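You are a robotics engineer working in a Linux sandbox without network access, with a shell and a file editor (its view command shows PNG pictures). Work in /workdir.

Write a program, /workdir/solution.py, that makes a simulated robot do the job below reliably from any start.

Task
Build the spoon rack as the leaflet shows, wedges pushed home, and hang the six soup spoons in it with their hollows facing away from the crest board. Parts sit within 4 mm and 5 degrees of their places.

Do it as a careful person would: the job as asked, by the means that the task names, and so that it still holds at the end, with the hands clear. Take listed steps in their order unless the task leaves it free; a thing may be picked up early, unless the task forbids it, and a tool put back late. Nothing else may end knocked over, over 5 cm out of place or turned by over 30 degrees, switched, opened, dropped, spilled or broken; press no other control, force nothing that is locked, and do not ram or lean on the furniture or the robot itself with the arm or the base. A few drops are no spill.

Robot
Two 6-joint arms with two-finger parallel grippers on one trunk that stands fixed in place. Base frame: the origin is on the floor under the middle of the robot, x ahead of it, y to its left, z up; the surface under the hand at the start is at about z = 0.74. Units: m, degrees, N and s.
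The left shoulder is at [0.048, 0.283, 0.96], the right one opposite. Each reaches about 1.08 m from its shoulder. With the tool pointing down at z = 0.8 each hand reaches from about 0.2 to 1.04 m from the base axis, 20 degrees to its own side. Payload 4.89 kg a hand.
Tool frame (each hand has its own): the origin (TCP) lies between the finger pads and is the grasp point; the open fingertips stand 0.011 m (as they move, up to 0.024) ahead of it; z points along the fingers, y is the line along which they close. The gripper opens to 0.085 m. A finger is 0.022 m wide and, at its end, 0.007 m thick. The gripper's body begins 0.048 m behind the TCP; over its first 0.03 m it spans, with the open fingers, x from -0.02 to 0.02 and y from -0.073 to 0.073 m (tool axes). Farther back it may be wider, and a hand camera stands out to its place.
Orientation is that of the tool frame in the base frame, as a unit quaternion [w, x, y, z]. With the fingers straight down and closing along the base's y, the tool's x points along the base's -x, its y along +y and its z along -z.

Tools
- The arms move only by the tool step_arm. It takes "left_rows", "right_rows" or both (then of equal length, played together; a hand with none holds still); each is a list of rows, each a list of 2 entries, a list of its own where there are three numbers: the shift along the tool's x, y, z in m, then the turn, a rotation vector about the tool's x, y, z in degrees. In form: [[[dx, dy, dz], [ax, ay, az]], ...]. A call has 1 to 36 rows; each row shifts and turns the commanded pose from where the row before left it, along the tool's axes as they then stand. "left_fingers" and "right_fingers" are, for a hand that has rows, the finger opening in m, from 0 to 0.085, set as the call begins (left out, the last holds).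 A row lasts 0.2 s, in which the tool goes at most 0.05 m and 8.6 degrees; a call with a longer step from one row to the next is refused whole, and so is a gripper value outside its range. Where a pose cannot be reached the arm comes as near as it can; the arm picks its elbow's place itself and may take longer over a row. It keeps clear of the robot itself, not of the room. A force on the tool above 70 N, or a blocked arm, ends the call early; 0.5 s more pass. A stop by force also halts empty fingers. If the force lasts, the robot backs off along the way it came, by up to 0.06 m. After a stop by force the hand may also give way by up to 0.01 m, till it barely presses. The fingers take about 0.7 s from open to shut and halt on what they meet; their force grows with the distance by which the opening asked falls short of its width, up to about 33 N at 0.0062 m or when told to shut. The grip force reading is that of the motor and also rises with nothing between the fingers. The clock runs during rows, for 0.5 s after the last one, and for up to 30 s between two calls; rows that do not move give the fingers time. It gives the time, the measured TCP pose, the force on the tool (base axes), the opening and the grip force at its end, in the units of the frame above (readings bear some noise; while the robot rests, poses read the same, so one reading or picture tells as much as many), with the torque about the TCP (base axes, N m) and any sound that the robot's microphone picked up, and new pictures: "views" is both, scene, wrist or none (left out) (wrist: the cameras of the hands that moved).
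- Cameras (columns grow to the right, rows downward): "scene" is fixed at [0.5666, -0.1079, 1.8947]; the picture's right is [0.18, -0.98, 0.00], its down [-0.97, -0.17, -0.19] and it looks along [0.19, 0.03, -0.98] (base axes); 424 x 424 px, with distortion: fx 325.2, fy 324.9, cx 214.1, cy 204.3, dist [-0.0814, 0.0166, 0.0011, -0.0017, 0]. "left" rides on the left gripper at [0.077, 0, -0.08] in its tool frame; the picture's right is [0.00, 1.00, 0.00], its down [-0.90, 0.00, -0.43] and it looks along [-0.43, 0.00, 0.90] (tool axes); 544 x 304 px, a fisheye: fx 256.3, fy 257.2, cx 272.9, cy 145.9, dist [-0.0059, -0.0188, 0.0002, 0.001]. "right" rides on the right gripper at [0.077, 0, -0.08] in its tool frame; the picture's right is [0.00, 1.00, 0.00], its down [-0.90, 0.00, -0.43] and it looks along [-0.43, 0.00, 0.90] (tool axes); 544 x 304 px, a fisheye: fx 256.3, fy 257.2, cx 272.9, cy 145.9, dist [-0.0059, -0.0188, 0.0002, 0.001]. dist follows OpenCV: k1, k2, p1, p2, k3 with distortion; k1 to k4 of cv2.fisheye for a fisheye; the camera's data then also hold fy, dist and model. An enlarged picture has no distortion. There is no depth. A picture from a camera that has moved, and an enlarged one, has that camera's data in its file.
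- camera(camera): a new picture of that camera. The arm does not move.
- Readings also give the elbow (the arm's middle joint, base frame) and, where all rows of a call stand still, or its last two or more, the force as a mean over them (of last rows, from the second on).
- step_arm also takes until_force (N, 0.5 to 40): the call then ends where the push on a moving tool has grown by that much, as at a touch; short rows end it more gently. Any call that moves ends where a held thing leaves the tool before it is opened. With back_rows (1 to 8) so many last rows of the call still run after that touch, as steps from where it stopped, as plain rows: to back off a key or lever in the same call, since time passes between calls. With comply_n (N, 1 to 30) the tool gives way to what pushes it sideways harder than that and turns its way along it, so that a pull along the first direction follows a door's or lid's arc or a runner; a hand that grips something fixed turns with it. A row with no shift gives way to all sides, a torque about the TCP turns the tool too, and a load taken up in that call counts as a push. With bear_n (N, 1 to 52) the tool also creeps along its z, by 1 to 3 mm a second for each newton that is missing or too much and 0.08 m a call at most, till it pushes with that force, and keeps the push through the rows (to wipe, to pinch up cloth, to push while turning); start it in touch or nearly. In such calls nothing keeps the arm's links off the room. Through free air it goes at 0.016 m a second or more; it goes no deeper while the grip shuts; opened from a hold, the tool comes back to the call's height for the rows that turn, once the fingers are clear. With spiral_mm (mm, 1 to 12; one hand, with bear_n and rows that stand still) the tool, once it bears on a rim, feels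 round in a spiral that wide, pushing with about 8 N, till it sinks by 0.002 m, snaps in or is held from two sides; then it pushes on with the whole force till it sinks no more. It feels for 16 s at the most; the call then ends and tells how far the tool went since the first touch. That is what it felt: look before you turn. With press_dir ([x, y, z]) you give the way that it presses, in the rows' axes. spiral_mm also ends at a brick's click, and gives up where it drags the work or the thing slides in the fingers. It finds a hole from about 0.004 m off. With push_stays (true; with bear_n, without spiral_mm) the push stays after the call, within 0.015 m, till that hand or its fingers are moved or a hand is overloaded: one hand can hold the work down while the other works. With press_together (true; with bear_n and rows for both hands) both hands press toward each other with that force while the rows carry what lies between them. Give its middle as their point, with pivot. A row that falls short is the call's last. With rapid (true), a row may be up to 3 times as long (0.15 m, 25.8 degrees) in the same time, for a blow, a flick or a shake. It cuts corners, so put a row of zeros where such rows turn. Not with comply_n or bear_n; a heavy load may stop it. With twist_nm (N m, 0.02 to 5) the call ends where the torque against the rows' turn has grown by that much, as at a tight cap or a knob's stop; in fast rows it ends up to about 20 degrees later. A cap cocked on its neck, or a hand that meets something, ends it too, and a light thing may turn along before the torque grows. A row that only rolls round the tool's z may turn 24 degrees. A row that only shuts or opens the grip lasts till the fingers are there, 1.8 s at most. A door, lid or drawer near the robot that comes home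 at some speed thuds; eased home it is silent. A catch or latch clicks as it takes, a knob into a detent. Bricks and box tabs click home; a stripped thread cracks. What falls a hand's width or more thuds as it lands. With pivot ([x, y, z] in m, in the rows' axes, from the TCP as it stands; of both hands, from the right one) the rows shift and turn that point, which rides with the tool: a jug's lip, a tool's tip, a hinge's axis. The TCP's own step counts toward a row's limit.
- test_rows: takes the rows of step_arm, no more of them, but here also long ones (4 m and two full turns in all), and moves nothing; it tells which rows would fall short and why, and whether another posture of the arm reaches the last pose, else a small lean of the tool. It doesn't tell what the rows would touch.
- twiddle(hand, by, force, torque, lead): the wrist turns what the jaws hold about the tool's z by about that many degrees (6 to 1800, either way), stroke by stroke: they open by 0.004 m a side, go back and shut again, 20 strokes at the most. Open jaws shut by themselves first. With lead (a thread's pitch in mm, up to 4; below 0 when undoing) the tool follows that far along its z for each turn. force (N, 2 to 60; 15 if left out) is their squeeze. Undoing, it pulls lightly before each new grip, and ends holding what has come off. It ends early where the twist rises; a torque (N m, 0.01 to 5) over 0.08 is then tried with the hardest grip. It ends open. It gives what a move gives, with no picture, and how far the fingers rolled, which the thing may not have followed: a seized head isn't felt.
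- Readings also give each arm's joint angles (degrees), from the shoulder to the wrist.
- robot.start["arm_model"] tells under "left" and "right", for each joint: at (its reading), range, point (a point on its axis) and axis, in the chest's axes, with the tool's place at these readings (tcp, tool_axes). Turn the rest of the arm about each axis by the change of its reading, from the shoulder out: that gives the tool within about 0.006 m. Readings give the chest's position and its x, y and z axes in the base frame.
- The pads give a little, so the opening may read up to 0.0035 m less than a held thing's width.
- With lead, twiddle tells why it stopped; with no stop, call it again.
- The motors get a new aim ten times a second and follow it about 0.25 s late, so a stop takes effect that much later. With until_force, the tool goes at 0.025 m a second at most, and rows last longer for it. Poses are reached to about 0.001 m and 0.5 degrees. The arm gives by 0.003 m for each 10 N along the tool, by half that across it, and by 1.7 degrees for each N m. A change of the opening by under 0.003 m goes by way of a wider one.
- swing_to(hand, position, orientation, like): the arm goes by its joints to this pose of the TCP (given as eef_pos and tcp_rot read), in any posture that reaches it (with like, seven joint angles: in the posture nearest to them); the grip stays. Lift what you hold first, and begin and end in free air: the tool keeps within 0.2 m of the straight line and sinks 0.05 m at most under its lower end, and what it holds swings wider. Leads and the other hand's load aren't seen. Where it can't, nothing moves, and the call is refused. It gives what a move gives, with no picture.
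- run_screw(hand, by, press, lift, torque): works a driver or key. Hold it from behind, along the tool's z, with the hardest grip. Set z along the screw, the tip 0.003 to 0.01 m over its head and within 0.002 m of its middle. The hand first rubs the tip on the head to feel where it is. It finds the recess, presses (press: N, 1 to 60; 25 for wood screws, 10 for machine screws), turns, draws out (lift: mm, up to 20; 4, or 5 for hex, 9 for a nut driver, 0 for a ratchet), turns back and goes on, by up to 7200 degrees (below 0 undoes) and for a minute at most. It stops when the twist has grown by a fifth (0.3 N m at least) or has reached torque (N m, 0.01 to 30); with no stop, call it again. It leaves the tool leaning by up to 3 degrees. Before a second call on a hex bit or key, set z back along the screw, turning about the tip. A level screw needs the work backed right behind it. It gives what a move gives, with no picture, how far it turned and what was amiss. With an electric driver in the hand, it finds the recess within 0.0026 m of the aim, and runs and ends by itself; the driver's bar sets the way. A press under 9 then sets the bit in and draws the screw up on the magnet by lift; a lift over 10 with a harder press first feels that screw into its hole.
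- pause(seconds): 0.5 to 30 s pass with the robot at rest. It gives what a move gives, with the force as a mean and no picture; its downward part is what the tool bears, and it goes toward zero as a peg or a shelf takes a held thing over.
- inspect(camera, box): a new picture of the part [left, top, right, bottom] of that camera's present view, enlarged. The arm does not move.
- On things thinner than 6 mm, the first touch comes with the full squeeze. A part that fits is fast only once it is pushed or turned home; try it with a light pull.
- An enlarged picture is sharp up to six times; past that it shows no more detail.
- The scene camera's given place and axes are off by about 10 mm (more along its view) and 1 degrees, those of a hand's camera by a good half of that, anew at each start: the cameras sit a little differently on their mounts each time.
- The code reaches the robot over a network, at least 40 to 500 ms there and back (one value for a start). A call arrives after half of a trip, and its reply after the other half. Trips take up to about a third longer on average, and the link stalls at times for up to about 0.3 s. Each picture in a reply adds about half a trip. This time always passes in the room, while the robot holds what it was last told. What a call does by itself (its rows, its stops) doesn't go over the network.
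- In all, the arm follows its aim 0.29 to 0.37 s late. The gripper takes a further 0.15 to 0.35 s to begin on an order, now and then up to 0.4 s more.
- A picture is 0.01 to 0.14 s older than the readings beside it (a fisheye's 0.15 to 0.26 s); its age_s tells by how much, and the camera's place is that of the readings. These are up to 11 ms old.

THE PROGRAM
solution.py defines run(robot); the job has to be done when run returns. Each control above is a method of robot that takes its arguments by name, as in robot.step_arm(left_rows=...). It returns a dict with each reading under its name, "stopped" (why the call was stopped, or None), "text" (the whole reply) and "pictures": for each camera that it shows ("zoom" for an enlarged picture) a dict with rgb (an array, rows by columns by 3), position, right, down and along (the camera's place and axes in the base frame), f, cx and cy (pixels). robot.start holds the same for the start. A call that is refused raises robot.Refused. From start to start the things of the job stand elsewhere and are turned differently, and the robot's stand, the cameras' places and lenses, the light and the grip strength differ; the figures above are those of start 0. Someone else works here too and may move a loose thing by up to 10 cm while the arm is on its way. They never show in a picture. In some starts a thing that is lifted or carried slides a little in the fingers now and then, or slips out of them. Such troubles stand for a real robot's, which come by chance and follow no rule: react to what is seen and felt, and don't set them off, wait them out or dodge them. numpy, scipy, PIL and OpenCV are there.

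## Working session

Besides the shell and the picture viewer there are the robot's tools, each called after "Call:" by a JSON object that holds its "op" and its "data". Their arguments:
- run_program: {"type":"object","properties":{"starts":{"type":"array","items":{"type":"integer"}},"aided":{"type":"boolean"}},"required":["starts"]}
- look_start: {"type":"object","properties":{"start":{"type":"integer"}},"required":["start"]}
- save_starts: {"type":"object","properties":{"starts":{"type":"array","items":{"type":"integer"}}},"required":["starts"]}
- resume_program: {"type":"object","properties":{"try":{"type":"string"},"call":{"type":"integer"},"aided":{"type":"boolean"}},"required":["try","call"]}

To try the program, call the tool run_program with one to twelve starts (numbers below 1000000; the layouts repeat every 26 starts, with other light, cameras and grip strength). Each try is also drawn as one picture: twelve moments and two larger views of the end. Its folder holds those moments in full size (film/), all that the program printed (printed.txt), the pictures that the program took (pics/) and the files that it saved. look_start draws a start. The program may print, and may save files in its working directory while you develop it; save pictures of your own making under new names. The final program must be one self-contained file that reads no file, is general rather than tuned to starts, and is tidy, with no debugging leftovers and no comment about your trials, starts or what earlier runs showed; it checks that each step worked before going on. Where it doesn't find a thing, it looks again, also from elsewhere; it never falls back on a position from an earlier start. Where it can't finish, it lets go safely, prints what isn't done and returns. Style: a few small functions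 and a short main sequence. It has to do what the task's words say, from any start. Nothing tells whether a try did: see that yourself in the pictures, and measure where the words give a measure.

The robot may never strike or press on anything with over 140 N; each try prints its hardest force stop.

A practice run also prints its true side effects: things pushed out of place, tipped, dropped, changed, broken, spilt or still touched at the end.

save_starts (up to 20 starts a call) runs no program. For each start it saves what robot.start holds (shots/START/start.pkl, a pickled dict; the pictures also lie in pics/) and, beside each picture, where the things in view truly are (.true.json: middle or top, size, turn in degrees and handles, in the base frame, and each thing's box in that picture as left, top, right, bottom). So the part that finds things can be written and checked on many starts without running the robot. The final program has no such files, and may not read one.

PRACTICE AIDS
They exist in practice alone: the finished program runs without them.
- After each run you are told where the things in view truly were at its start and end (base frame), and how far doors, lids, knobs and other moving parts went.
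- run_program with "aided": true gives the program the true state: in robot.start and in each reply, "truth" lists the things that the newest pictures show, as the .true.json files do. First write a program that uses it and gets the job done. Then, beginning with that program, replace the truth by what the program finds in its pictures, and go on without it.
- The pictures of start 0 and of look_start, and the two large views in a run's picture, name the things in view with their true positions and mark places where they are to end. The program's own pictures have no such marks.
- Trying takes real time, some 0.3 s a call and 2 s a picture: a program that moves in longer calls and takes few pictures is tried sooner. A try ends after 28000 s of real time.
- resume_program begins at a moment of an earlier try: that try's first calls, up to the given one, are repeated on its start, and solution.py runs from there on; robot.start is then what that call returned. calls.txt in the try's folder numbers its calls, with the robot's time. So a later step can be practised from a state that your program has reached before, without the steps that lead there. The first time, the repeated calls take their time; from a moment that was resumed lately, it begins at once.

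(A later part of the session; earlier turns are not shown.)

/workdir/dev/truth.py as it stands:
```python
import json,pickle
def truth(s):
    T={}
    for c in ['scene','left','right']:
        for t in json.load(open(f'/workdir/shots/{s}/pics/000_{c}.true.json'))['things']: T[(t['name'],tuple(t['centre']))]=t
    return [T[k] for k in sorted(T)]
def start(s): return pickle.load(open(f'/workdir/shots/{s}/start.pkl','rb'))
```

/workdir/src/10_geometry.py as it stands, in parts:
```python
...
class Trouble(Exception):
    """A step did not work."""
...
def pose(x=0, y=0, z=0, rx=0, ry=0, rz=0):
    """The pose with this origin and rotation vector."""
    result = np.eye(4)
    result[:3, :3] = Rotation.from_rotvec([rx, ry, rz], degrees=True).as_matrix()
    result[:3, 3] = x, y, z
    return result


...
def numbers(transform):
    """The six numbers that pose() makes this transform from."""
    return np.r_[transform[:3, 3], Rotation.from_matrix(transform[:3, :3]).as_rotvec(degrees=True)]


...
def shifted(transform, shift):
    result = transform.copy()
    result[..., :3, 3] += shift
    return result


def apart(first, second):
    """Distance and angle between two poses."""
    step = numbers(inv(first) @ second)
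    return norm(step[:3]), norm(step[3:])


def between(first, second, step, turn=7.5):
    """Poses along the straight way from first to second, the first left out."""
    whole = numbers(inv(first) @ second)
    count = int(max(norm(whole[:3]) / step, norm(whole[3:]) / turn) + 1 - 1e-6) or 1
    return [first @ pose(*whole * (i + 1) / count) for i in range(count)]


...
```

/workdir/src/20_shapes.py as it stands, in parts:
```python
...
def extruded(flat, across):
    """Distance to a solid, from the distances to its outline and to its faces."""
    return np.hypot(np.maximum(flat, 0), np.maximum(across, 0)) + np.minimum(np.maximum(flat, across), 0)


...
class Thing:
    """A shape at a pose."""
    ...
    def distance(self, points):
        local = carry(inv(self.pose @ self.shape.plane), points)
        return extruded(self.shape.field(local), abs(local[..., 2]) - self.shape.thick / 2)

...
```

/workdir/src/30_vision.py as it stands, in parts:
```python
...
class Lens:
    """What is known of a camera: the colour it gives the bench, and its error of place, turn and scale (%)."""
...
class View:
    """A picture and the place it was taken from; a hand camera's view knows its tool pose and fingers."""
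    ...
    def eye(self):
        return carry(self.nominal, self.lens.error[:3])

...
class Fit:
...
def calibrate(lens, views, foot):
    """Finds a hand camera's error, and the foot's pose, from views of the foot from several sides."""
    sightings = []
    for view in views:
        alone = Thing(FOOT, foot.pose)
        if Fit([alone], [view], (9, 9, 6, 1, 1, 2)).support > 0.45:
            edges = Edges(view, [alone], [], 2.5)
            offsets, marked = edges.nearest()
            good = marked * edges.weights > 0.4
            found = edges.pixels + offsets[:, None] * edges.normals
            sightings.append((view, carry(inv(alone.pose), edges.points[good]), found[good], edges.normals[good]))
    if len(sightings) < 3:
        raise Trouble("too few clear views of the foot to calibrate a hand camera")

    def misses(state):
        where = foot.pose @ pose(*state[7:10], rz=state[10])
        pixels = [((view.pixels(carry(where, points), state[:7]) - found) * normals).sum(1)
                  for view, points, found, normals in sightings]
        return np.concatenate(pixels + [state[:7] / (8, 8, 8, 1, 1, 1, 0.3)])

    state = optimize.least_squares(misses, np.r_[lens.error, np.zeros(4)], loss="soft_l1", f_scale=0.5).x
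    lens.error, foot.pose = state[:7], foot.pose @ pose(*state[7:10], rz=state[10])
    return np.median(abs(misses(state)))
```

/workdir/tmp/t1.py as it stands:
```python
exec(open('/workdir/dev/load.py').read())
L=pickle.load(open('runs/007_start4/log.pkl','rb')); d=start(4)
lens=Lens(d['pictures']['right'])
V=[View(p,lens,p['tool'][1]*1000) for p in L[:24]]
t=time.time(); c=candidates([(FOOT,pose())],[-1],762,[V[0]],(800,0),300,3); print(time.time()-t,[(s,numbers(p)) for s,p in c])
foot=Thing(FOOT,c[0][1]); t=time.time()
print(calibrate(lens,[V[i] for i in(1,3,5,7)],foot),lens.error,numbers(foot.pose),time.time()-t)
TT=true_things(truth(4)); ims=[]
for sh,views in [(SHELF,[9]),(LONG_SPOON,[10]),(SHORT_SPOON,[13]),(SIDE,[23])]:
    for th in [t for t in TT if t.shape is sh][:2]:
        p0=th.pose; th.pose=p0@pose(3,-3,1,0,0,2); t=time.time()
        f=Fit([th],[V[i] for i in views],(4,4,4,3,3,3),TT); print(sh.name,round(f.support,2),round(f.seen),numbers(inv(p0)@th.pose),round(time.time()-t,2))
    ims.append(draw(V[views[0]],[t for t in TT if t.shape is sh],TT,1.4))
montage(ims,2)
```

```bash
cd /workdir && cat dev/base0.py && cat solution.py | head -100 && python -c "
import pickle
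d=pickle.load(open('shots/0/start.pkl','rb'))
for k,v in d.items():
    if k=='pictures':
        for c,p in v.items(): print(c,{a:(b if a!='rgb' else b.shape) for a,b in p.items()})
    else: print(k,v)
"; nproc; free -g; python --version
```

```text
import numpy as np, time, pickle
from scipy.spatial.transform import Rotation as Rot
LOG=open('log.txt','w')
def say(*a): print(*a,file=LOG,flush=True)
np.set_printoptions(precision=2,suppress=True,linewidth=170)
def rv(v): return Rot.from_rotvec(np.radians(v)).as_matrix()
def pose(r,h):
    q=r[h+'_tcp_rot']; return Rot.from_quat([q[1],q[2],q[3],q[0]]).as_matrix(), np.array(r[h+'_eef_pos'])
DOWN=np.diag([-1.,1,-1])
def orient(yaw=0,tilt=0,head=0):
    h=np.radians(head)
    return rv(np.array([np.sin(h),-np.cos(h),0])*tilt)@rv([0,0,yaw])@DOWN
class Bot:
    def __init__(s,robot):
        s.r=robot; s.last=robot.start; s.log=[]; s.cmd={h:pose(s.last,h) for h in('left','right')}
    def go(s,h,p=None,R=None,step=0.04,rot=7.5,grip=None,**kw):
        R0,p0=s.cmd[h]; R=R0 if R is None else R; p=p0 if p is None else np.array(p,float)
        w=Rot.from_matrix(R0.T@R).as_rotvec(degrees=True)
        n=max(1,int(np.ceil(max(np.linalg.norm(p-p0)/step,np.linalg.norm(w)/rot))))
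        rows=[[list((R0@rv(w*i/n)).T@(p-p0)/n),list(w/n)] for i in range(n)]
        if grip is not None: kw[h+'_fingers']=grip
        for i in range(0,n,36):
            s.last=s.r.step_arm(**{h+'_rows':rows[i:i+36]},**kw)
        R1,p1=pose(s.last,h)
        s.cmd[h]=(R,p)
        if s.last['stopped']:
            d=p-p0; k=np.clip((p1-p0)@d/max(d@d,1e-12),0,1); s.cmd[h]=(R0@rv(w*k),p0+k*d)
        say(h,'go',n,'t',s.last['time_s'],'at',p1*1000,'err',np.round((p1-p)*1000,1),np.round(Rot.from_matrix(R1@R.T).as_rotvec(degrees=True),2),(s.last['stopped'] or '')[:150],'F',s.last[h+'_force'],'w',s.last[h+'_grip_width'],s.last[h+'_grip_force'],s.last.get('sound',''))
        return s.last
    def shot(s,h,box=None,tag=''):
        r=s.r.camera(camera=h) if box is None else s.r.inspect(camera=h,box=box)
        p=dict(r['pictures'][h if box is None else 'zoom']); p['hand']=h; p['tag']=tag; p['box']=box; p['truth']=r.get('truth')
        p['tools']={k:pose(s.last,k) for k in('left','right')}; p['width']={k:s.last[k+'_grip_width'] for k in('left','right')}
        if h!='scene': p['tool']=pose(s.last,h)
        s.log.append(p); return p
    def save(s): pickle.dump(s.log,open('log.pkl','wb'))
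def things(robot,name): return [t for t in robot.start['truth'] if name in t['name']]
import numpy as np, time, pickle
from scipy.spatial.transform import Rotation as Rot
LOG=open('log.txt','w')
def say(*a): print(*a,file=LOG,flush=True)
np.set_printoptions(precision=2,suppress=True,linewidth=170)
def rv(v): return Rot.from_rotvec(np.radians(v)).as_matrix()
def pose(r,h):
    q=r[h+'_tcp_rot']; return Rot.from_quat([q[1],q[2],q[3],q[0]]).as_matrix(), np.array(r[h+'_eef_pos'])
DOWN=np.diag([-1.,1,-1])
def orient(yaw=0,tilt=0,head=0):
    h=np.radians(head)
    return rv(np.array([np.sin(h),-np.cos(h),0])*tilt)@rv([0,0,yaw])@DOWN
class Bot:
    def __init__(s,robot):
        s.r=robot; s.last=robot.start; s.log=[]; s.cmd={h:pose(s.last,h) for h in('left','right')}
    def go(s,h,p=None,R=None,step=0.04,rot=7.5,grip=None,**kw):
        R0,p0=s.cmd[h]; R=R0 if R is None else R; p=p0 if p is None else np.array(p,float)
        w=Rot.from_matrix(R0.T@R).as_rotvec(degrees=True)
        n=max(1,int(np.ceil(max(np.linalg.norm(p-p0)/step,np.linalg.norm(w)/rot))))
        rows=[[list((R0@rv(w*i/n)).T@(p-p0)/n),list(w/n)] for i in range(n)]
        if grip is not None: kw[h+'_fingers']=grip
        for i in range(0,n,36):
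            s.last=s.r.step_arm(**{h+'_rows':rows[i:i+36]},**kw)
        R1,p1=pose(s.last,h)
        s.cmd[h]=(R,p)
        if s.last['stopped']:
            d=p-p0; k=np.clip((p1-p0)@d/max(d@d,1e-12),0,1); s.cmd[h]=(R0@rv(w*k),p0+k*d)
        say(h,'go',n,'t',s.last['time_s'],'at',p1*1000,'err',np.round((p1-p)*1000,1),np.round(Rot.from_matrix(R1@R.T).as_rotvec(degrees=True),2),(s.last['stopped'] or '')[:150],'F',s.last[h+'_force'],'w',s.last[h+'_grip_width'],s.last[h+'_grip_force'],s.last.get('sound',''))
        return s.last
    def shot(s,h,box=None,tag=''):
        r=s.r.camera(camera=h) if box is None else s.r.inspect(camera=h,box=box)
        p=dict(r['pictures'][h if box is None else 'zoom']); p['hand']=h; p['tag']=tag; p['box']=box; p['truth']=r.get('truth')
        p['tools']={k:pose(s.last,k) for k in('left','right')}; p['width']={k:s.last[k+'_grip_width'] for k in('left','right')}
        if h!='scene': p['tool']=pose(s.last,h)
        s.log.append(p); return p
    def save(s): pickle.dump(s.log,open('log.pkl','wb'))
def things(robot,name): return [t for t in robot.start['truth'] if name in t['name']]
def run(robot):
    b=Bot(robot)
    Z=[150,24,394,268]; Z2=[190,30,354,194]
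    def look(h,p,R,tag,boxes=(Z,)):
        b.go(h,p,R); b.last=robot.pause(seconds=0.5)
        for x in boxes: b.shot(h,x,tag)
    b.go('left',[0.55,0.14,1.0],orient(90))
    look('right',[0.55,-0.10,1.09],orient(90,62,90),'g85')
    for w in(0.045,0.015):
        b.go('left',grip=w); b.last=robot.pause(seconds=1); b.shot('right',Z,'g')
    b.go('left',R=orient(0)); b.last=robot.pause(seconds=1); b.shot('right',Z,'g')
    # spoon
    b.go('right',[0.70,-0.337,0.9],orient(0),grip=0.06)
    b.go('right',[0.775,-0.337,0.82]); b.go('right',[0.775,-0.337,0.773],step=0.015); b.go('right',grip=0); b.go('right',[0.775,-0.337,0.9],step=0.02); b.shot('right',None,'spoon')
    b.go('right',[0.62,-0.10,1.0])
    look('left',[0.56,0.07,1.06],orient(-90,60,-90),'spoon')
    b.go('left',grip=0.085); b.last=robot.pause(seconds=1); b.shot('left',Z,'spoon'); b.shot('left',Z2,'spoon')
    b.go('left',[0.55,0.25,1.06],orient(0))
    b.go('right',[0.775,-0.337,0.9]); b.go('right',[0.775,-0.337,0.774],step=0.015); b.go('right',grip=0.06); b.go('right',[0.775,-0.337,0.85])
    # foot: pinch the strip between right slot and end
    a=np.radians(-92.1); X=np.array([np.cos(a),np.sin(a),0]); c=np.array([.8376,-.0222,.762])
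    w=0.0245; p=c+X*(0.1+0.0035+w/2)
    b.go('right',p+[0,0,0.06],orient(-2.1),grip=w); b.go('right',p+[0,0,0.027],step=0.015)
    for k in range(2):
        e=p+[0,0,0.027]-pose(b.last,'right')[1]; b.go('right',b.cmd['right'][1]+e)
    b.shot('right',Z,'slot')
    b.go('right',b.cmd['right'][1]-[0,0,0.022],step=0.005,until_force=6); b.shot('right',Z,'slot')
    b.go('right',grip=0); b.go('right',b.cmd['right'][1]+[0.07,-0.02,0],orient(-12),step=0.01,rot=2); b.shot('right',Z,'dragged')
    b.go('right',grip=w); b.go('right',b.cmd['right'][1]+[0,0,0.1])
    b.save()
stopped None
text time_s: 0.0
left_eef_pos: [0.5516, 0.2406, 1.0698]
left_tcp_rot: [0.0, 0.0, 1.0, 0.0]
left_force: [-0.1, 0.6, 1.5]
left_ft_torque: [-0.03, 0.02, -0.02]
left_grip_width: 0.0852
left_grip_force: 0.1
left_joint angles: [5.2, 2.7, 0.0, 98.0, 100.7, 90.0, 5.2]
left_elbow: [0.0793, 0.4111, 1.3858]
right_eef_pos: [0.6133, -0.2699, 1.0454]
right_tcp_rot: [0.0, 0.0, 1.0, 0.0]
right_force: [0.2, -0.2, 0.2]
right_ft_torque: [-0.03, -0.04, 0.0]
right_grip_width: 0.0854
right_grip_force: 0.1
right_joint angles: [1.7, 10.3, 0.0, 93.0, 103.4, 90.0, 1.7]
right_elbow: [0.1332, -0.4113, 1.3791]
chest position: [-0.0001, -0.0001, 0.96]
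chest axes: [[1.0, -0.0004, 0.0], [0.0004, 1.0, 0.0], [0.0, 0.0, 1.0]]
time_s 0.0
left_eef_pos [0.5516, 0.2406, 1.0698]
left_tcp_rot [0.0, 0.0, 1.0, 0.0]
left_force [-0.1, 0.6, 1.5]
left_ft_torque [-0.03, 0.02, -0.02]
left_grip_width 0.0852
left_grip_force 0.1
left_joint angles [5.2, 2.7, 0.0, 98.0, 100.7, 90.0, 5.2]
left_elbow [0.0793, 0.4111, 1.3858]
right_eef_pos [0.6133, -0.2699, 1.0454]
right_tcp_rot [0.0, 0.0, 1.0, 0.0]
right_force [0.2, -0.2, 0.2]
right_ft_torque [-0.03, -0.04, 0.0]
right_grip_width 0.0854
right_grip_force 0.1
right_joint angles [1.7, 10.3, 0.0, 93.0, 103.4, 90.0, 1.7]
right_elbow [0.1332, -0.4113, 1.3791]
chest position [-0.0001, -0.0001, 0.96]
chest axes [[1.0, -0.0004, 0.0], [0.0004, 1.0, 0.0], [0.0, 0.0, 1.0]]
scene {'position': array([ 0.5666, -0.1079,  1.8947]), 'right': array([ 0.1758, -0.9844,  0.    ]), 'down': array([-0.9664, -0.1726, -0.1906]), 'along': array([ 0.1876,  0.0335, -0.9817]), 'f': 325.2, 'cx': 214.1, 'cy': 204.3, 'fy': 324.9, 'dist': array([-0.0814,  0.0166,  0.0011, -0.0017,  0.    ]), 'model': 'radial', 'age_s': 0.108, 'rgb': (424, 424, 3)}
right {'position': array([ 0.5367, -0.2693,  1.124 ]), 'right': array([-1.e-03,  1.e+00, -5.e-04]), 'down': array([0.9028, 0.0012, 0.43  ]), 'along': array([ 0.43  ,  0.    , -0.9028]), 'f': 256.3, 'cx': 272.9, 'cy': 145.9, 'fy': 257.2, 'dist': array([-0.0059, -0.0188,  0.0002,  0.001 ]), 'model': 'fisheye', 'age_s': 0.22, 'rgb': (304, 544, 3)}
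left {'position': array([0.4754, 0.2405, 1.1493]), 'right': array([-1.4e-03,  1.0e+00, -7.0e-04]), 'down': array([0.9028, 0.0015, 0.4302]), 'along': array([ 4.302e-01, -1.000e-04, -9.028e-01]), 'f': 256.3, 'cx': 272.9, 'cy': 145.9, 'fy': 257.2, 'dist': array([-0.0059, -0.0188,  0.0002,  0.001 ]), 'model': 'fisheye', 'age_s': 0.178, 'rgb': (304, 544, 3)}
arm_model {'left': {'at': [5.18, 2.75, 0.0, 97.97, 100.73, 89.98, 5.16], 'range': [[-170.0, 170.0], [-95.0, 112.0], [0.0, 0.0], [2.0, 164.0], [-66.0, 273.0], [-170.0, 170.0], [-175.0, 175.0]], 'point': [[0.06, 0.42, 0.0], [0.0476, 0.2826, 0.0], [0.0476, 0.2826, 0.0], [0.0797, 0.4112, 0.4245], [0.4633, 0.3764, 0.3516], [0.4518, 0.25, 0.3516], [0.5514, 0.2409, 0.2517]], 'axis': [[0.0, 0.0, -1.0], [0.0902, 0.9959, 0.0], [0.0, 0.0, 0.0], [0.0902, 0.9959, 0.0], [-0.0902, -0.9959, 0.0], [0.9959, -0.0902, 0.0003], [-0.0003, 0.0003, 1.0]], 'slides': [False, False, False, False, False, False, False], 'tcp': [0.5515, 0.2408, 0.1096], 'tool_axes': [[-1.0, 0.0002, -0.0003], [0.0002, 1.0, -0.0003], [0.0003, -0.0003, -1.0]]}, 'right': {'at': [1.7, 10.34, 0.0, 93.05, 103.4, 90.0, 1.72], 'range': [[-170.0, 170.0], [-95.0, 112.0], [0.0, 0.0], [2.0, 164.0], [-66.0, 273.0], [-170.0, 170.0], [-175.0, 175.0]], 'point': [[0.06, -0.42, 0.0], [0.0559, -0.2821, 0.0], [0.0559, -0.2821, 0.0], [0.1361, -0.4107, 0.4181], [0.5173, -0.3994, 0.3273], [0.5135, -0.2725, 0.3273], [0.6134, -0.2695, 0.2273]], 'axis': [[0.0, 0.0, 1.0], [-0.0297, 0.9996, 0.0], [0.0, 0.0, 0.0], [-0.0297, 0.9996, 0.0], [0.0297, -0.9996, 0.0], [-0.9996, -0.0297, 0.0], [0.0, -0.0001, -1.0]], 'slides': [False, False, False, False, False, False, False], 'tcp': [0.6135, -0.2695, 0.0852], 'tool_axes': [[-1.0, 0.0004, 0.0], [0.0004, 1.0, -0.0001], [0.0, -0.0001, -1.0]]}}
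2
               total        used        free      shared  buff/cache   available
Mem:               3           0           3           0           0           3
Swap:              0           0           0
Python 3.13.15
```

View /workdir/tmp/m0.png

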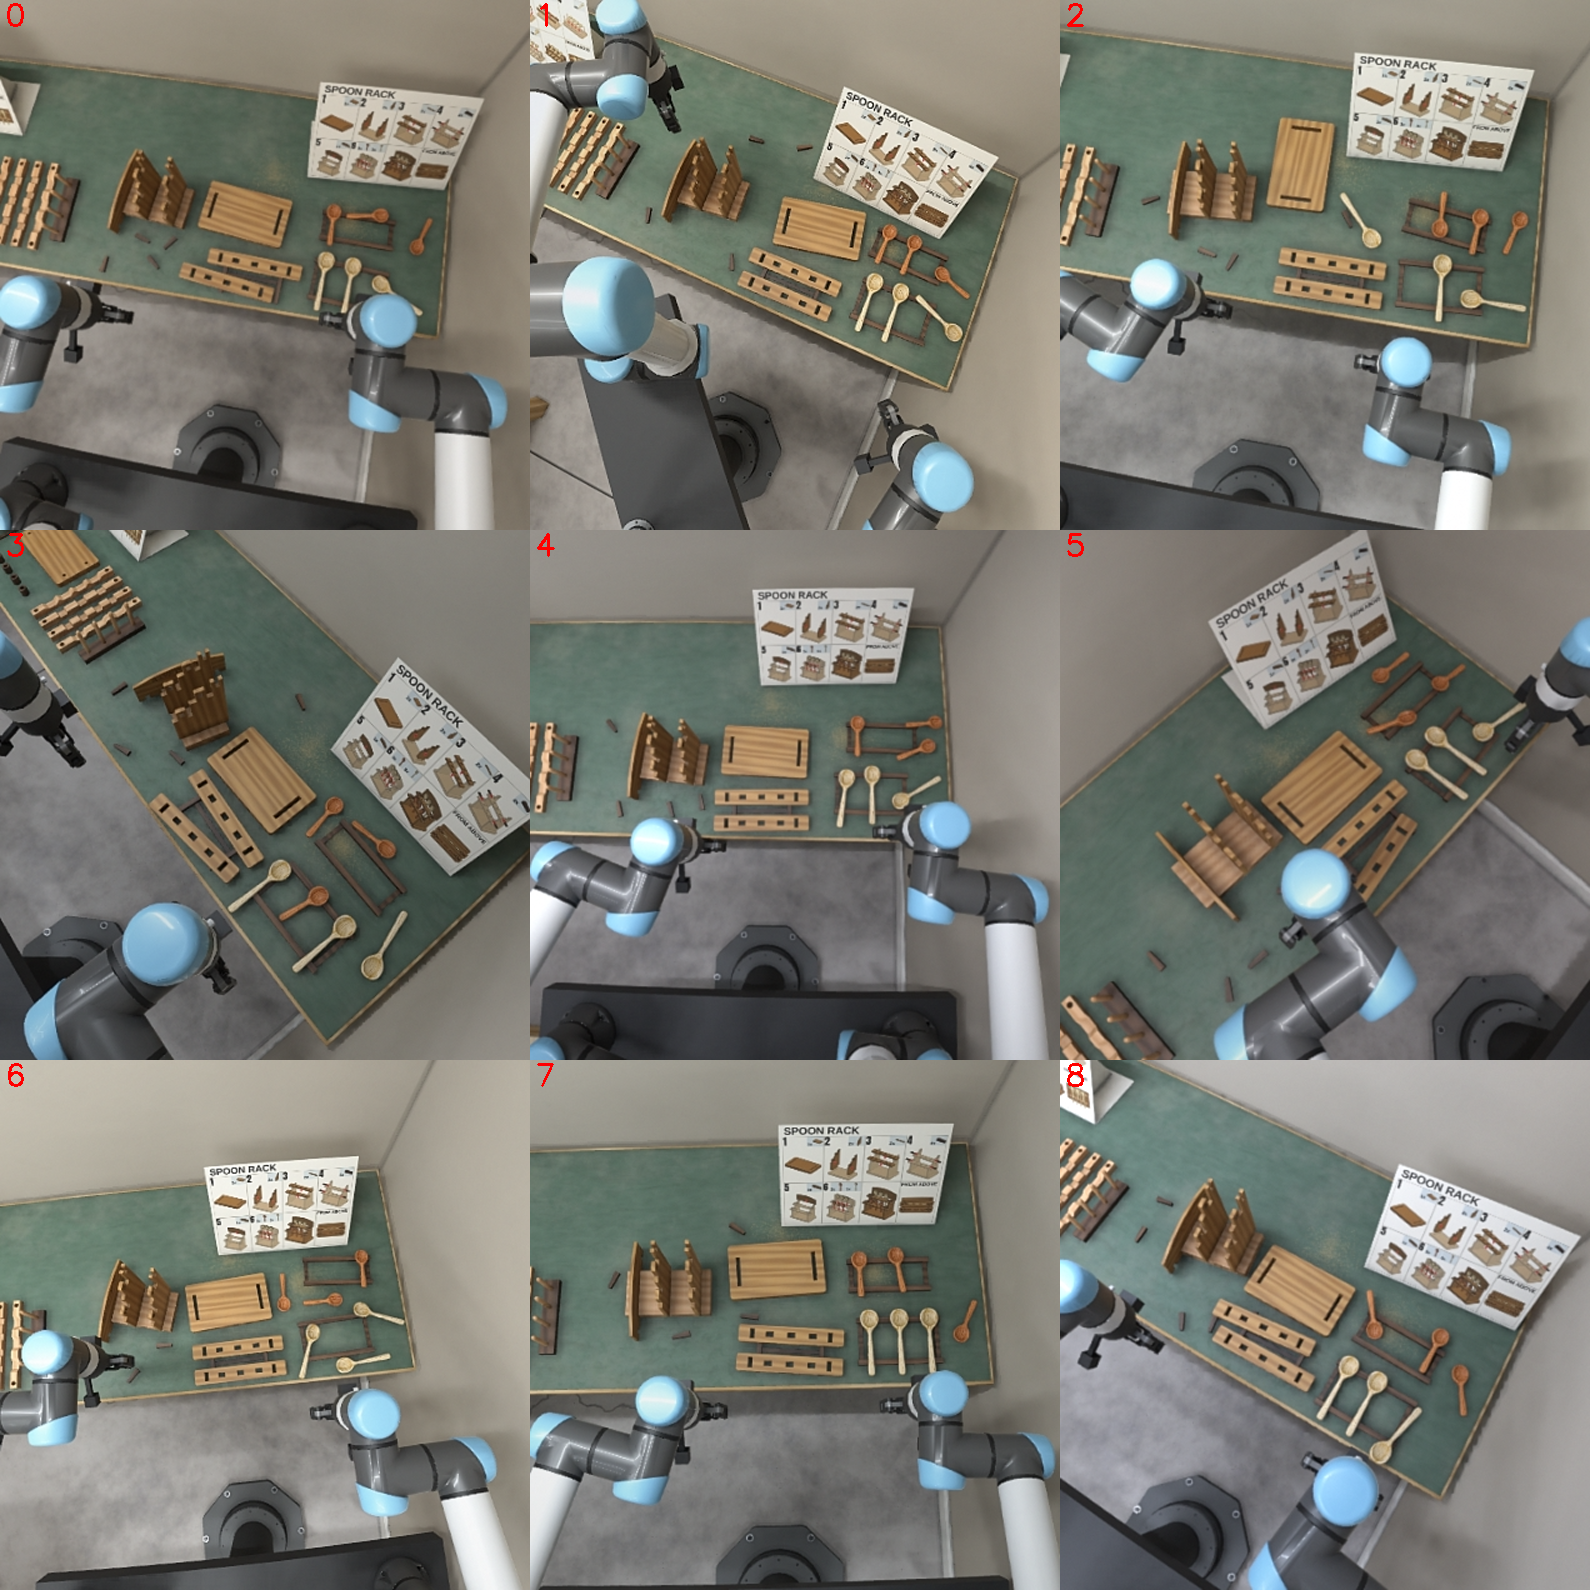

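```bash
cd /workdir && python - <<'E'
import re
s=open('src/30_vision.py').read()
s=s.replace('''    state = optimize.least_squares(misses, np.r_[lens.error, np.zeros(4)], loss="soft_l1", f_scale=0.5).x
    lens.error, foot.pose = state[:7], foot.pose @ pose(*state[7:10], rz=state[10])
    return np.median(abs(misses(state)))
''','''    result = optimize.least_squares(misses, np.r_[lens.error, np.zeros(4)], loss="soft_l1", f_scale=0.5)
    lens.error, foot.pose = result.x[:7], foot.pose @ pose(*result.x[7:10], rz=result.x[10])
    return np.median(abs(result.fun))
''')
open('src/30_vision.py','w').write(s)
E
cat > src/40_arms.py <<'E'
# ---------------------------------------------------------------- the arms

BENCH = 740
SHOULDER, UPPER, FORE, OFFSET, WRIST, FLANGE = np.array([60, -420, 960]), 425, 392, 134, 100, 242
LIMITS = np.array([(-165, 165), (-90, 107), (14, 158), (-60, 268), (18, 162), (-172, 172)])


def fingertip(opening):
    """How far the fingertips stand ahead of the tool's origin."""
    return np.sqrt(57 ** 2 - (opening / 2 - 5) ** 2) - 33


def gripper_balls(opening):
    """Balls (x, y, z, radius) in the tool's frame that fill the fingers and their links, then the rest."""
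    half, tip, swing = opening / 2, fingertip(opening), opening / 85
    knuckle, elbow = np.array([half + 25, tip - 51]), np.array([55 + 7 * swing, -64 - 23 * swing])
    finger = [(x, half + y, tip, 0) for x in (-11, 11) for y in (0, 7)]
    finger += [(x, half + 3.5, tip - 3.5, 3.5) for x in (-7.5, 0, 7.5)]
    finger += [(x, half + 6.8, tip - z, 6.8) for x in (-5, 5) for z in (12, 21, 30)]
    finger += [(x, half + 9, tip - 44, 9) for x in (-11, 0, 11)] + [(x, *knuckle, 9) for x in (-6, 6)]
    finger += [(0, *(knuckle + (elbow - knuckle) * t), 14) for t in (0.5, 1)] + [(0, 22, -69, 22)]
    body = [(0, 0, -69, 22), (0, 0, -112, 44), (0, 0, -150, 46), (0, 0, -195, 50), (-42, 0, -94, 20), (-42, 0, -112, 20),
            (81, 0, -99, 25), (56, 0, -112, 16)]
    return np.array(finger + [(x, -y, z, r) for x, y, z, r in finger] + body, float)


def placed(poses, balls):
    """The balls carried by each of the poses."""
    points = np.einsum("...ij,kj->...ki", poses[..., :3, :3], balls[:, :3]) + poses[..., None, :3, 3]
    return np.concatenate([points, np.broadcast_to(balls[:, 3:], points.shape[:-1] + (1,))], -1)


class Arm:
    """Kinematics of an arm in its usual posture; the left one mirrors the right. All methods take batches."""

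    def __init__(self, name):
        self.name, self.mirror = name, np.diag([1, 1 if name == "right" else -1, 1, 1])

    def joints(self, tools):
        """Joint angles for tool poses; out of reach, the elbow's angle is negative."""
        x, _, z, origin = np.moveaxis((self.mirror @ tools @ self.mirror)[..., :3, :], -1, 0)
        wrist = origin - FLANGE * z - SHOULDER
        away = np.maximum(norm(wrist[..., :2], axis=-1), OFFSET)
        pan = np.arctan2(wrist[..., 1], wrist[..., 0]) - np.arcsin(OFFSET / away)
        ahead = np.stack([np.cos(pan), np.sin(pan), 0 * pan], -1)
        pitch = np.arctan2(-(z * ahead).sum(-1), -z[..., 2])
        link = ahead * np.cos(pitch)[..., None] - Z * np.sin(pitch)[..., None]
        out, up = ((wrist - WRIST * link) * ahead).sum(-1), (wrist - WRIST * link)[..., 2]
        bend = (out ** 2 + up ** 2 - UPPER ** 2 - FORE ** 2) / (2 * UPPER * FORE)
        elbow = np.arccos(np.clip(bend, -1, 1)) - np.maximum(bend - 1, 0)
        lift = np.arctan2(out, up) - np.arctan2(FORE * np.sin(elbow), UPPER + FORE * np.cos(elbow))
        lean = np.arccos(np.clip((z * np.cross(Z, ahead)).sum(-1), -1, 1))
        roll = np.arctan2((x * np.cross(link, z)).sum(-1), -(x * link).sum(-1))
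        return np.degrees(np.stack([pan, lift, elbow, lift + elbow - pitch, lean, roll], -1))

    @staticmethod
    def slack(joints):
        """By how many degrees the joints stay within their limits."""
        return np.minimum(joints - LIMITS[:, 0], LIMITS[:, 1] - joints).min(-1)

    def chain(self, joints):
        """The tool poses at these joint angles, and balls that fill the arm."""
        pan, lift, elbow, wrist, lean, roll = np.moveaxis(np.radians(joints), -1, 0)[..., None]
        ahead, side = X * np.cos(pan) + Y * np.sin(pan), Y * np.cos(pan) - X * np.sin(pan)
        upper, fore, link = (ahead * np.sin(a) + Z * np.cos(a)
                             for a in (lift, lift + elbow, lift + elbow - wrist + np.pi / 2))
        z = np.cross(link, side) * -np.sin(lean) + side * np.cos(lean)
        x = np.cross(link, z) * np.sin(roll) - link * np.cos(roll)
        middle = SHOULDER + UPPER * upper
        end = middle + FORE * fore
        head = end + OFFSET * side + WRIST * link
        tools = np.zeros(x.shape[:-1] + (4, 4)) + np.eye(4)
        tools[..., :3, :] = np.stack([x, np.cross(z, x), z, head + FLANGE * z], -1)
        balls = [(SHOULDER + UPPER * t * upper + 138 * side, 70) for t in (0.3, 0.55, 0.8, 1)]
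        balls += [(middle + FORE * t * fore, 68 - 16 * t) for t in (0, 0.2, 0.4, 0.6, 0.8)]
        balls += [(end + s * side, 56) for s in (-28, 20, 75)] + [(head - s * link, 56) for s in (0, 60, 120)]
        balls = np.stack([np.concatenate([point, 0 * pan + radius], -1) for point, radius in balls], -2)
        return self.mirror @ tools @ self.mirror, balls @ self.mirror
E
cat > tmp/k1.py <<'E'
exec(open('/workdir/dev/load.py').read())
for s in range(0,26,5):
    d=start(s)
    for h in('left','right'):
        A=Arm(h); q=np.delete(d[h+'_joint angles'],2); T,b=A.chain(q)
        qq=d[h+'_tcp_rot']; R=pose(*np.array(d[h+'_eef_pos'])*1000); R[:3,:3]=Rotation.from_quat(np.roll(qq,-1)).as_matrix()
        print(h,apart(T,R),A.joints(R)-q, d['chest position'])
A=Arm('right'); T,b=A.chain(np.array([17.0,41.7,66.0,122.7,89.0,67.1])); print(T,A.joints(T))
q=np.random.default_rng(0).uniform(LIMITS[:,0]/2+5,LIMITS[:,1]/2+20,(5,6)); A=Arm('left'); print(A.joints(A.chain(q)[0])-q)
E
python tmp/k1.py; python tmp/t1.py
```

```text
left (np.float64(0.6429393359131989), np.float64(1.660542274169012e-14)) [ 0.01  0.09 -0.1  -0.01  0.    0.01] [-0.0001, -0.0001, 0.96]
right (np.float64(0.9241520728696276), np.float64(0.10000000000001003)) [-0.04  0.01  0.07 -0.02  0.   -0.04] [-0.0001, -0.0001, 0.96]
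left (np.float64(0.5034319487766173), np.float64(0.11459152082900122)) [ 0.04  0.04 -0.04 -0.    0.   -0.07] [0.0, -0.0, 0.96]
right (np.float64(0.387878582434274), np.float64(9.859200959857245e-15)) [-0.03 -0.01  0.05  0.04  0.   -0.03] [0.0, -0.0, 0.96]
left (np.float64(0.2847153287368892), np.float64(4.961562726608715e-15)) [ 0.02  0.03 -0.01  0.02  0.    0.02] [0.0001, 0.0001, 0.9599]
right (np.float64(0.1276611303467862), np.float64(1.6605422741690127e-14)) [-0.    0.01  0.01  0.02  0.   -0.  ] [0.0001, 0.0001, 0.9599]
left (np.float64(0.5235190091779794), np.float64(4.961562726608714e-15)) [-0.02 -0.02 -0.05 -0.06  0.   -0.02] [-0.0001, -0.0002, 0.9601]
right (np.float64(0.579721705687677), np.float64(4.961562726608714e-15)) [ 0.05  0.02 -0.05 -0.04  0.    0.05] [-0.0001, -0.0002, 0.9601]
left (np.float64(0.684162423795831), np.float64(5.8934737440538765e-15)) [ 0.05 -0.01 -0.05 -0.06  0.    0.05] [0.0002, 0.0, 0.9599]
right (np.float64(0.4406120884360259), np.float64(9.986632344654274e-15)) [-0.04 -0.01  0.05  0.04  0.   -0.04] [0.0002, 0.0, 0.9599]
left (np.float64(0.47347539116259246), np.float64(0.10000000000000284)) [-0.03  0.04 -0.05 -0.01  0.    0.07] [-0.0001, -0.0001, 0.9601]
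right (np.float64(0.8144555411163592), np.float64(4.9615627266087134e-15)) [-0.07 -0.06  0.04 -0.02  0.   -0.07] [-0.0001, -0.0001, 0.9601]
[[ -0.63   0.74   0.24 799.34]
 [  0.77   0.63   0.09 -49.42]
 [ -0.09   0.24  -0.97 950.3 ]
 [  0.     0.     0.     1.  ]] [ 17.   41.7  66.  122.7  89.   67.1]
[[ 0.  0. -0. -0. -0.  0.]
 [ 0.  0.  0.  0.  0.  0.]
 [-0.  0. -0. -0.  0. -0.]
 [ 0.  0. -0. -0.  0. -0.]
 [ 0. -0.  0.  0.  0.  0.]]
0.302783727645874 [(np.float32(0.85608315), array([840., -20., 762.,   0.,   0.,  88.])), (np.float32(0.6615324), array([837.5, -52.5, 762. ,   0. ,   0. ,  88. ])), (np.float32(0.43117878), array([822.5, -72.5, 762. ,   0. ,   0. ,   0. ]))]
0.1108017520393895 [-3.31 -1.38 -1.53  0.46  0.23  0.1   0.09] [837.96 -22.11 760.6    0.     0.    87.71] 1.3853442668914795
shelf 0.87 399 [-0.28  0.37 -1.47 -1.28  0.    0.09] 0.26
shelf 0.87 508 [ 0.3   0.51 -1.44  0.15 -0.03  0.11] 0.22
long ash spoon 0.69 159 [-0.43  0.96  2.18 -4.16  1.93 -0.3 ] 0.18
long ash spoon 0.74 170 [-0.96 -0.42  2.07  3.31  2.38 -0.38] 0.19
short cherry spoon 0 0 [ 3. -3.  1.  0.  0.  2.] 0.01
short cherry spoon 0.62 134 [-0.08 -0.36  1.68 -2.24  3.73 -0.74] 0.1
side 0.71 387 [-2.68 -2.66 -0.68  0.03  0.69 -0.37] 0.27
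side 0.87 72 [ 0.29 -0.26 -0.61 -0.04 -1.25 -0.27] 0.14
```

```bash
cd /workdir && python - <<'E'
s=open('src/30_vision.py').read()
s=s.replace("where = foot.pose @ pose(*state[7:10], rz=state[10])","where = foot.pose @ pose(*state[7:9], rz=state[9])")
s=s.replace("np.r_[lens.error, np.zeros(4)]","np.r_[lens.error, np.zeros(3)]")
s=s.replace("foot.pose @ pose(*result.x[7:10], rz=result.x[10])","foot.pose @ pose(*result.x[7:9], rz=result.x[9])")
open('src/30_vision.py','w').write(s)
E
cat > src/50_hands.py <<'E'
class Hand(Arm):
    """An arm with its gripper and camera. aim is the pose last commanded, tool the one last read."""

    def __init__(self, robot, room, name):
        super().__init__(name)
        self.robot, self.room, self.load, self.hold = robot, room, None, np.eye(4)
        self.lens = Lens(robot.start["pictures"][name])
        self.read(robot.start)
        self.aim, self.opening = self.tool, 85

    def read(self, reply):
        self.reply, self.tool = reply, pose(*np.array(reply[self.name + "_eef_pos"]) * 1000)
        self.tool[:3, :3] = Rotation.from_quat(np.roll(reply[self.name + "_tcp_rot"], -1)).as_matrix()
        self.width, self.force = reply[self.name + "_grip_width"] * 1000, np.array(reply[self.name + "_force"])
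        if self.load:
            self.load.pose = self.tool @ self.hold

    def balls(self, joints, opening, load=None):
        """Balls that fill the arm, the gripper and a load (given as balls in the tool's frame)."""
        tools, links = self.chain(joints)
        own = gripper_balls(opening)
        return np.concatenate([links, placed(tools, own if load is None else np.r_[own, load])], -2)

    def clearance(self, joints, opening, load=None, skip=()):
        """The least gap to the room for each posture; negative, too, where the arm cannot take the posture."""
        gaps = np.minimum(self.slack(joints), 0) * 10 - 1
        able = gaps == -1
        gaps[able] = self.room.clearance(self.balls(joints[able], opening, load), self, [self.load, *skip])
        return gaps

    def follow(self, poses, opening=None, **options):
        """Commands these poses one after the other; tells whether the arm stopped on the way."""
        if opening is not None:
            self.opening = float(np.clip(opening, 0, 85))
            options[self.name + "_fingers"] = self.opening / 1000
        for first in range(0, len(poses), 36):
            path = np.array([self.aim, *poses[first:first + 36]])
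            steps = [numbers(step) for step in inv(path[:-1]) @ path[1:]]
            rows = [[(step[:3] / 1000).tolist(), step[3:].tolist()] for step in steps]
            self.read(self.robot.step_arm(**{self.name + "_rows": rows}, **options))
            self.aim = path[-1]
            if self.reply["stopped"]:
                passed = [path[0]] + [p for a, b in zip(path, path[1:]) for p in between(a, b, 0.5, 0.5)]
                self.aim = min(passed, key=lambda p: np.dot(apart(p, self.tool), (1, 3)))
                return True
        return False

    def shift(self, vector, step=15, **options):
        """A straight move from the commanded pose; tells whether it was stopped."""
        return self.follow(between(self.aim, shifted(self.aim, vector), step), **options)

    def settle(self, goal, within=0.5):
        """Corrects the aim till the tool reads as the goal."""
        for _ in range(4):
            off, turned = apart(self.tool, goal)
            if off < within and turned < within * 0.6:
                return
            if self.follow(between(self.aim, self.aim @ inv(self.tool) @ goal, 12, 4) * 1):
                raise Trouble(f"the {self.name} hand met something: {self.reply['stopped']}")

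    def grip(self, opening):
        self.follow([self.aim], opening)

    def route(self, goal, opening):
        """Tool poses along a free way to the goal."""
        start, end = self.joints(self.aim), self.joints(goal)
        load = placed(self.hold, self.load.shape.balls) if self.load else None
        ends = self.clearance(np.array([start, end]), opening, load)
        raised = [np.array([0, -a, 0, -a, 0, 0]) for a in (0, 5, 11, 18, 28)]
        ways = [[start, start + a, end + b, end] for a, b in
                sorted(itertools.product(raised, raised), key=lambda pair: -pair[0][1] - pair[1][1])]
        random = np.random.default_rng(0)
        for _ in range(150):
            via = (start + end) / 2 + raised[3] + random.normal(size=6) * (12, 12, 20, 30, 25, 40)
            ways.append([start, start + raised[random.integers(3)], via, end + raised[random.integers(3)], end])
        for way in ways:
            joints = np.concatenate([np.linspace(a, b, int(max(abs(b - a) / (1, 1, 1, 2, 2, 4))) + 2)
                                     for a, b in zip(way, way[1:])])
            tools = self.chain(joints)[0]
            moves = inv(tools[:-1]) @ tools[1:]
            lengths = norm(moves[:, :3, 3], axis=1)
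            turns = np.degrees(Rotation.from_matrix(moves[:, :3, :3]).magnitude())
            gone = np.r_[0, np.cumsum(lengths + 2 * turns)]
            need = np.minimum(np.minimum(ends[0] + 0.1 * gone, ends[1] + 0.1 * (gone[-1] - gone)) - 3, 20)
            if (self.clearance(joints, opening, load) >= need).all():
                time = np.r_[0, np.cumsum(np.maximum(lengths / 45, turns / 8) + 1e-6)]
                count = int(time[-1] * 1.08) + 3
                times = np.interp(np.arange(1, count + 1), (0, 1, count - 2, count),
                                  np.array([0, 0.5, count - 1.7, count - 0.7]) / (count - 0.7) * time[-1])
                return list(self.chain(np.stack([np.interp(times, time, q) for q in joints.T], 1))[0])
        raise Trouble(f"no free way for the {self.name} arm")

    def go(self, goal, opening=None):
        """Moves to the goal through free air."""
        poses = self.route(goal, self.width if opening is None else opening)
        poses = [p for a, b in zip([self.aim] + poses, poses) for p in between(a, b, 49, 8.4)]
        if self.follow(poses, opening):
            raise Trouble(f"the {self.name} arm was stopped: {self.reply['stopped']}")

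    def look(self, box=None):
        """A picture from the hand's camera at rest, enlarged if a box is given."""
        if box is None:
            self.follow([self.aim], views="wrist")
            picture = self.reply["pictures"][self.name]
        else:
            self.read(self.robot.pause(seconds=0.5))
            picture = self.robot.inspect(camera=self.name, box=box)["pictures"]["zoom"]
        return self.view(picture)

    def view(self, picture):
        view = View(picture, self.lens, self.tool[:3, 3], gripper_balls(self.width)[:-4])
        self.tool = view.tool
        if self.load:
            self.load.pose = self.tool @ self.hold
        return view


class Room:
    """What the arms must keep clear of."""

    def __init__(self):
        self.things, self.hands, self.layers = [], [], []
        self.wall = np.array([0, 1, 0, 3000.0])

    def clearance(self, balls, hand=None, skip=()):
        """For each set of balls the least gap to the bench, the wall, the things and the other arm."""
        points, radii = balls[..., :3].reshape(-1, 3), balls[..., 3].ravel()
        gaps = np.minimum(points[:, 2] - BENCH, points @ self.wall[:3] + self.wall[3])
        for field, height in self.layers:
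            near = points[:, 2] - radii < BENCH + height + 30
            gaps[near] = np.minimum(gaps[near], extruded(field(points[near]), points[near, 2] - BENCH - height))
        low = np.flatnonzero(points[:, 2] - radii < BENCH + 320)
        for thing in self.things:
            if thing not in skip:
                near = low[spatial.distance.cdist(points[low], [thing.centre])[:, 0] - radii[low] < thing.shape.radius + 30]
                gaps[near] = np.minimum(gaps[near], thing.distance(points[near]))
        for other in self.hands:
            if hand and other is not hand:
                idle = other.balls(other.joints(other.aim), 85)
                idle = idle[idle[:, 3] > 20]
                gaps = np.minimum(gaps, (spatial.distance.cdist(points, idle[:, :3]) - idle[:, 3]).min(1, initial=99) - 15)
        return (gaps - radii).reshape(balls.shape[:-1]).min(-1)
E
cat > dev/build.sh <<'E'
#!/bin/bash
# usage: dev/build.sh [extra files...]
cd /workdir; python - "$@" <<'P'
import glob,sys
parts=[open(f).read().strip('\n') for f in sorted(glob.glob('src/*.py'))+sys.argv[1:]]
open('solution.py','w').write('\n\n\n'.join(parts)+'\n')
P
python -m py_compile solution.py && wc -l solution.py; rm -rf __pycache__
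E
chmod +x dev/build.sh
cat > dev/debug.py <<'E'
import pickle, time as _time
np.set_printoptions(precision=2, suppress=True, linewidth=190)
LOG = open("log.txt", "w")
VIEWS = []
def say(*a): print(*a, file=LOG, flush=True)
_follow = Hand.follow
def _logged(self, poses, opening=None, **options):
    before = self.tool
    result = _follow(self, poses, opening, **options)
    if options.get("views") is None:
        say(" ", self.name[0], "t%.0f" % self.reply["time_s"], "n%d" % len(poses), "" if opening is None else "open %.1f" % opening, options or "", "at", self.tool[:3, 3],
            "err", self.tool[:3, 3] - self.aim[:3, 3], "%.2f" % apart(self.tool, self.aim)[1], "F", self.force, "w%.1f" % self.width,
            "g%.0f" % self.reply[self.name + "_grip_force"], (self.reply["stopped"] or "")[:110], self.reply.get("sound") or "")
    return result
Hand.follow = _logged
_view = Hand.view
def _viewed(self, picture):
    view = _view(self, picture)
    view.truth = self.reply.get("truth"); view.index = len(VIEWS); view.hand = self.name; view.width = self.width
    view.poses = [(t.shape.name, t.pose.copy()) for t in self.room.things]
    VIEWS.append(view)
    return view
Hand.view = _viewed
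def dump(room=None):
    pickle.dump(dict(views=[dict(picture=v.picture, tcp=v.tool[:3, 3], hand=v.hand, width=v.width, bench=v.lens.bench, error=v.lens.error, truth=v.truth, poses=v.poses) for v in VIEWS]), open("log.pkl", "wb"))
SH = {"rack foot": FOOT, "rack side": SIDE, "rack shelf": SHELF, "wedge": WEDGE, "crest board": CREST, "short cherry soup spoon": SHORT_SPOON, "long ash soup spoon": LONG_SPOON}
def true_things(T):
    out = []
    for t in T:
        if t["name"] not in SH: continue
        s = SH[t["name"]]; c = np.array(t["centre"]) * 1000
        a = t["yaw"] + (180 if s in (WEDGE, LONG_SPOON, SHORT_SPOON) else 0)
        th = Thing(s, pose(*c, rz=a) @ pose(*-s.centre)); th.tilt = t["tilt"]; out.append(th)
    return out
E
python - <<'E'
import sys; sys.path.insert(0,'/workdir/dev')
from truth import *
for t in truth(4): print(t)
E
```

```text
{'name': 'crest board', 'centre': [0.81, 0.341, 0.791], 'size': [0.25, 0.008, 0.088], 'yaw': -5.0, 'tilt': 0, 'foot_top_z': [0.747, 0.835], 'box': [524, 152, 553, 218]}
{'name': 'long ash soup spoon', 'centre': [0.702, -0.253, 0.76], 'size': [0.171, 0.046, 0.012], 'yaw': -8.0, 'tilt': 0, 'foot_top_z': [0.754, 0.766], 'box': [317, 117, 359, 216]}
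{'name': 'long ash soup spoon', 'centre': [0.713, -0.337, 0.76], 'size': [0.171, 0.046, 0.012], 'yaw': 0.0, 'tilt': 0, 'foot_top_z': [0.754, 0.766], 'box': [272, 124, 300, 222]}
{'name': 'long ash soup spoon', 'centre': [0.728, -0.473, 0.75], 'size': [0.171, 0.046, 0.012], 'yaw': 120.0, 'tilt': 6, 'foot_top_z': [0.738, 0.763], 'box': [164, 152, 248, 205]}
{'name': 'rack foot', 'centre': [0.837, -0.022, 0.751], 'size': [0.25, 0.148, 0.022], 'yaw': -92.0, 'tilt': 0, 'foot_top_z': [0.74, 0.762], 'box': [382, 183, 484, 255]}
{'name': 'rack shelf', 'centre': [0.625, -0.018, 0.76], 'size': [0.27, 0.044, 0.012], 'yaw': -89.0, 'tilt': 0, 'foot_top_z': [0.754, 0.766], 'box': [403, 108, 512, 143]}
{'name': 'rack shelf', 'centre': [0.7, -0.016, 0.76], 'size': [0.27, 0.044, 0.012], 'yaw': -89.0, 'tilt': 0, 'foot_top_z': [0.754, 0.766], 'box': [395, 152, 502, 183]}
{'name': 'rack side', 'centre': [0.798, 0.181, 0.852], 'size': [0.01, 0.136, 0.21], 'yaw': -95.0, 'tilt': 0, 'foot_top_z': [0.747, 0.957], 'box': [464, 169, 549, 304]}
{'name': 'rack side', 'centre': [0.805, 0.261, 0.852], 'size': [0.01, 0.136, 0.21], 'yaw': -95.0, 'tilt': 0, 'foot_top_z': [0.747, 0.957], 'box': [497, 170, 553, 288]}
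{'name': 'short cherry soup spoon', 'centre': [0.848, -0.471, 0.76], 'size': [0.124, 0.041, 0.012], 'yaw': -67.0, 'tilt': 0, 'foot_top_z': [0.754, 0.766], 'box': [187, 224, 243, 254]}
{'name': 'short cherry soup spoon', 'centre': [0.89, -0.296, 0.76], 'size': [0.124, 0.041, 0.012], 'yaw': 0.0, 'tilt': 0, 'foot_top_z': [0.754, 0.766], 'box': [292, 230, 315, 275]}
{'name': 'short cherry soup spoon', 'centre': [0.936, -0.5, 0.756], 'size': [0.124, 0.041, 0.012], 'yaw': -80.0, 'tilt': 13, 'foot_top_z': [0.736, 0.777], 'box': [183, 257, 233, 273]}
{'name': 'wedge', 'centre': [0.66, 0.403, 0.746], 'size': [0.048, 0.014, 0.012], 'yaw': -166.0, 'tilt': 0, 'foot_top_z': [0.74, 0.752], 'box': [543, 135, 550, 153]}
{'name': 'wedge', 'centre': [0.661, 0.25, 0.746], 'size': [0.048, 0.014, 0.012], 'yaw': 20.0, 'tilt': 0, 'foot_top_z': [0.74, 0.752], 'box': [521, 134, 528, 154]}
{'name': 'wedge', 'centre': [0.685, 0.162, 0.746], 'size': [0.048, 0.014, 0.012], 'yaw': -169.0, 'tilt': 0, 'foot_top_z': [0.74, 0.752], 'box': [501, 142, 510, 165]}
{'name': 'wedge', 'centre': [0.913, 0.452, 0.746], 'size': [0.048, 0.014, 0.012], 'yaw': 40.0, 'tilt': 0, 'foot_top_z': [0.74, 0.752]}
```

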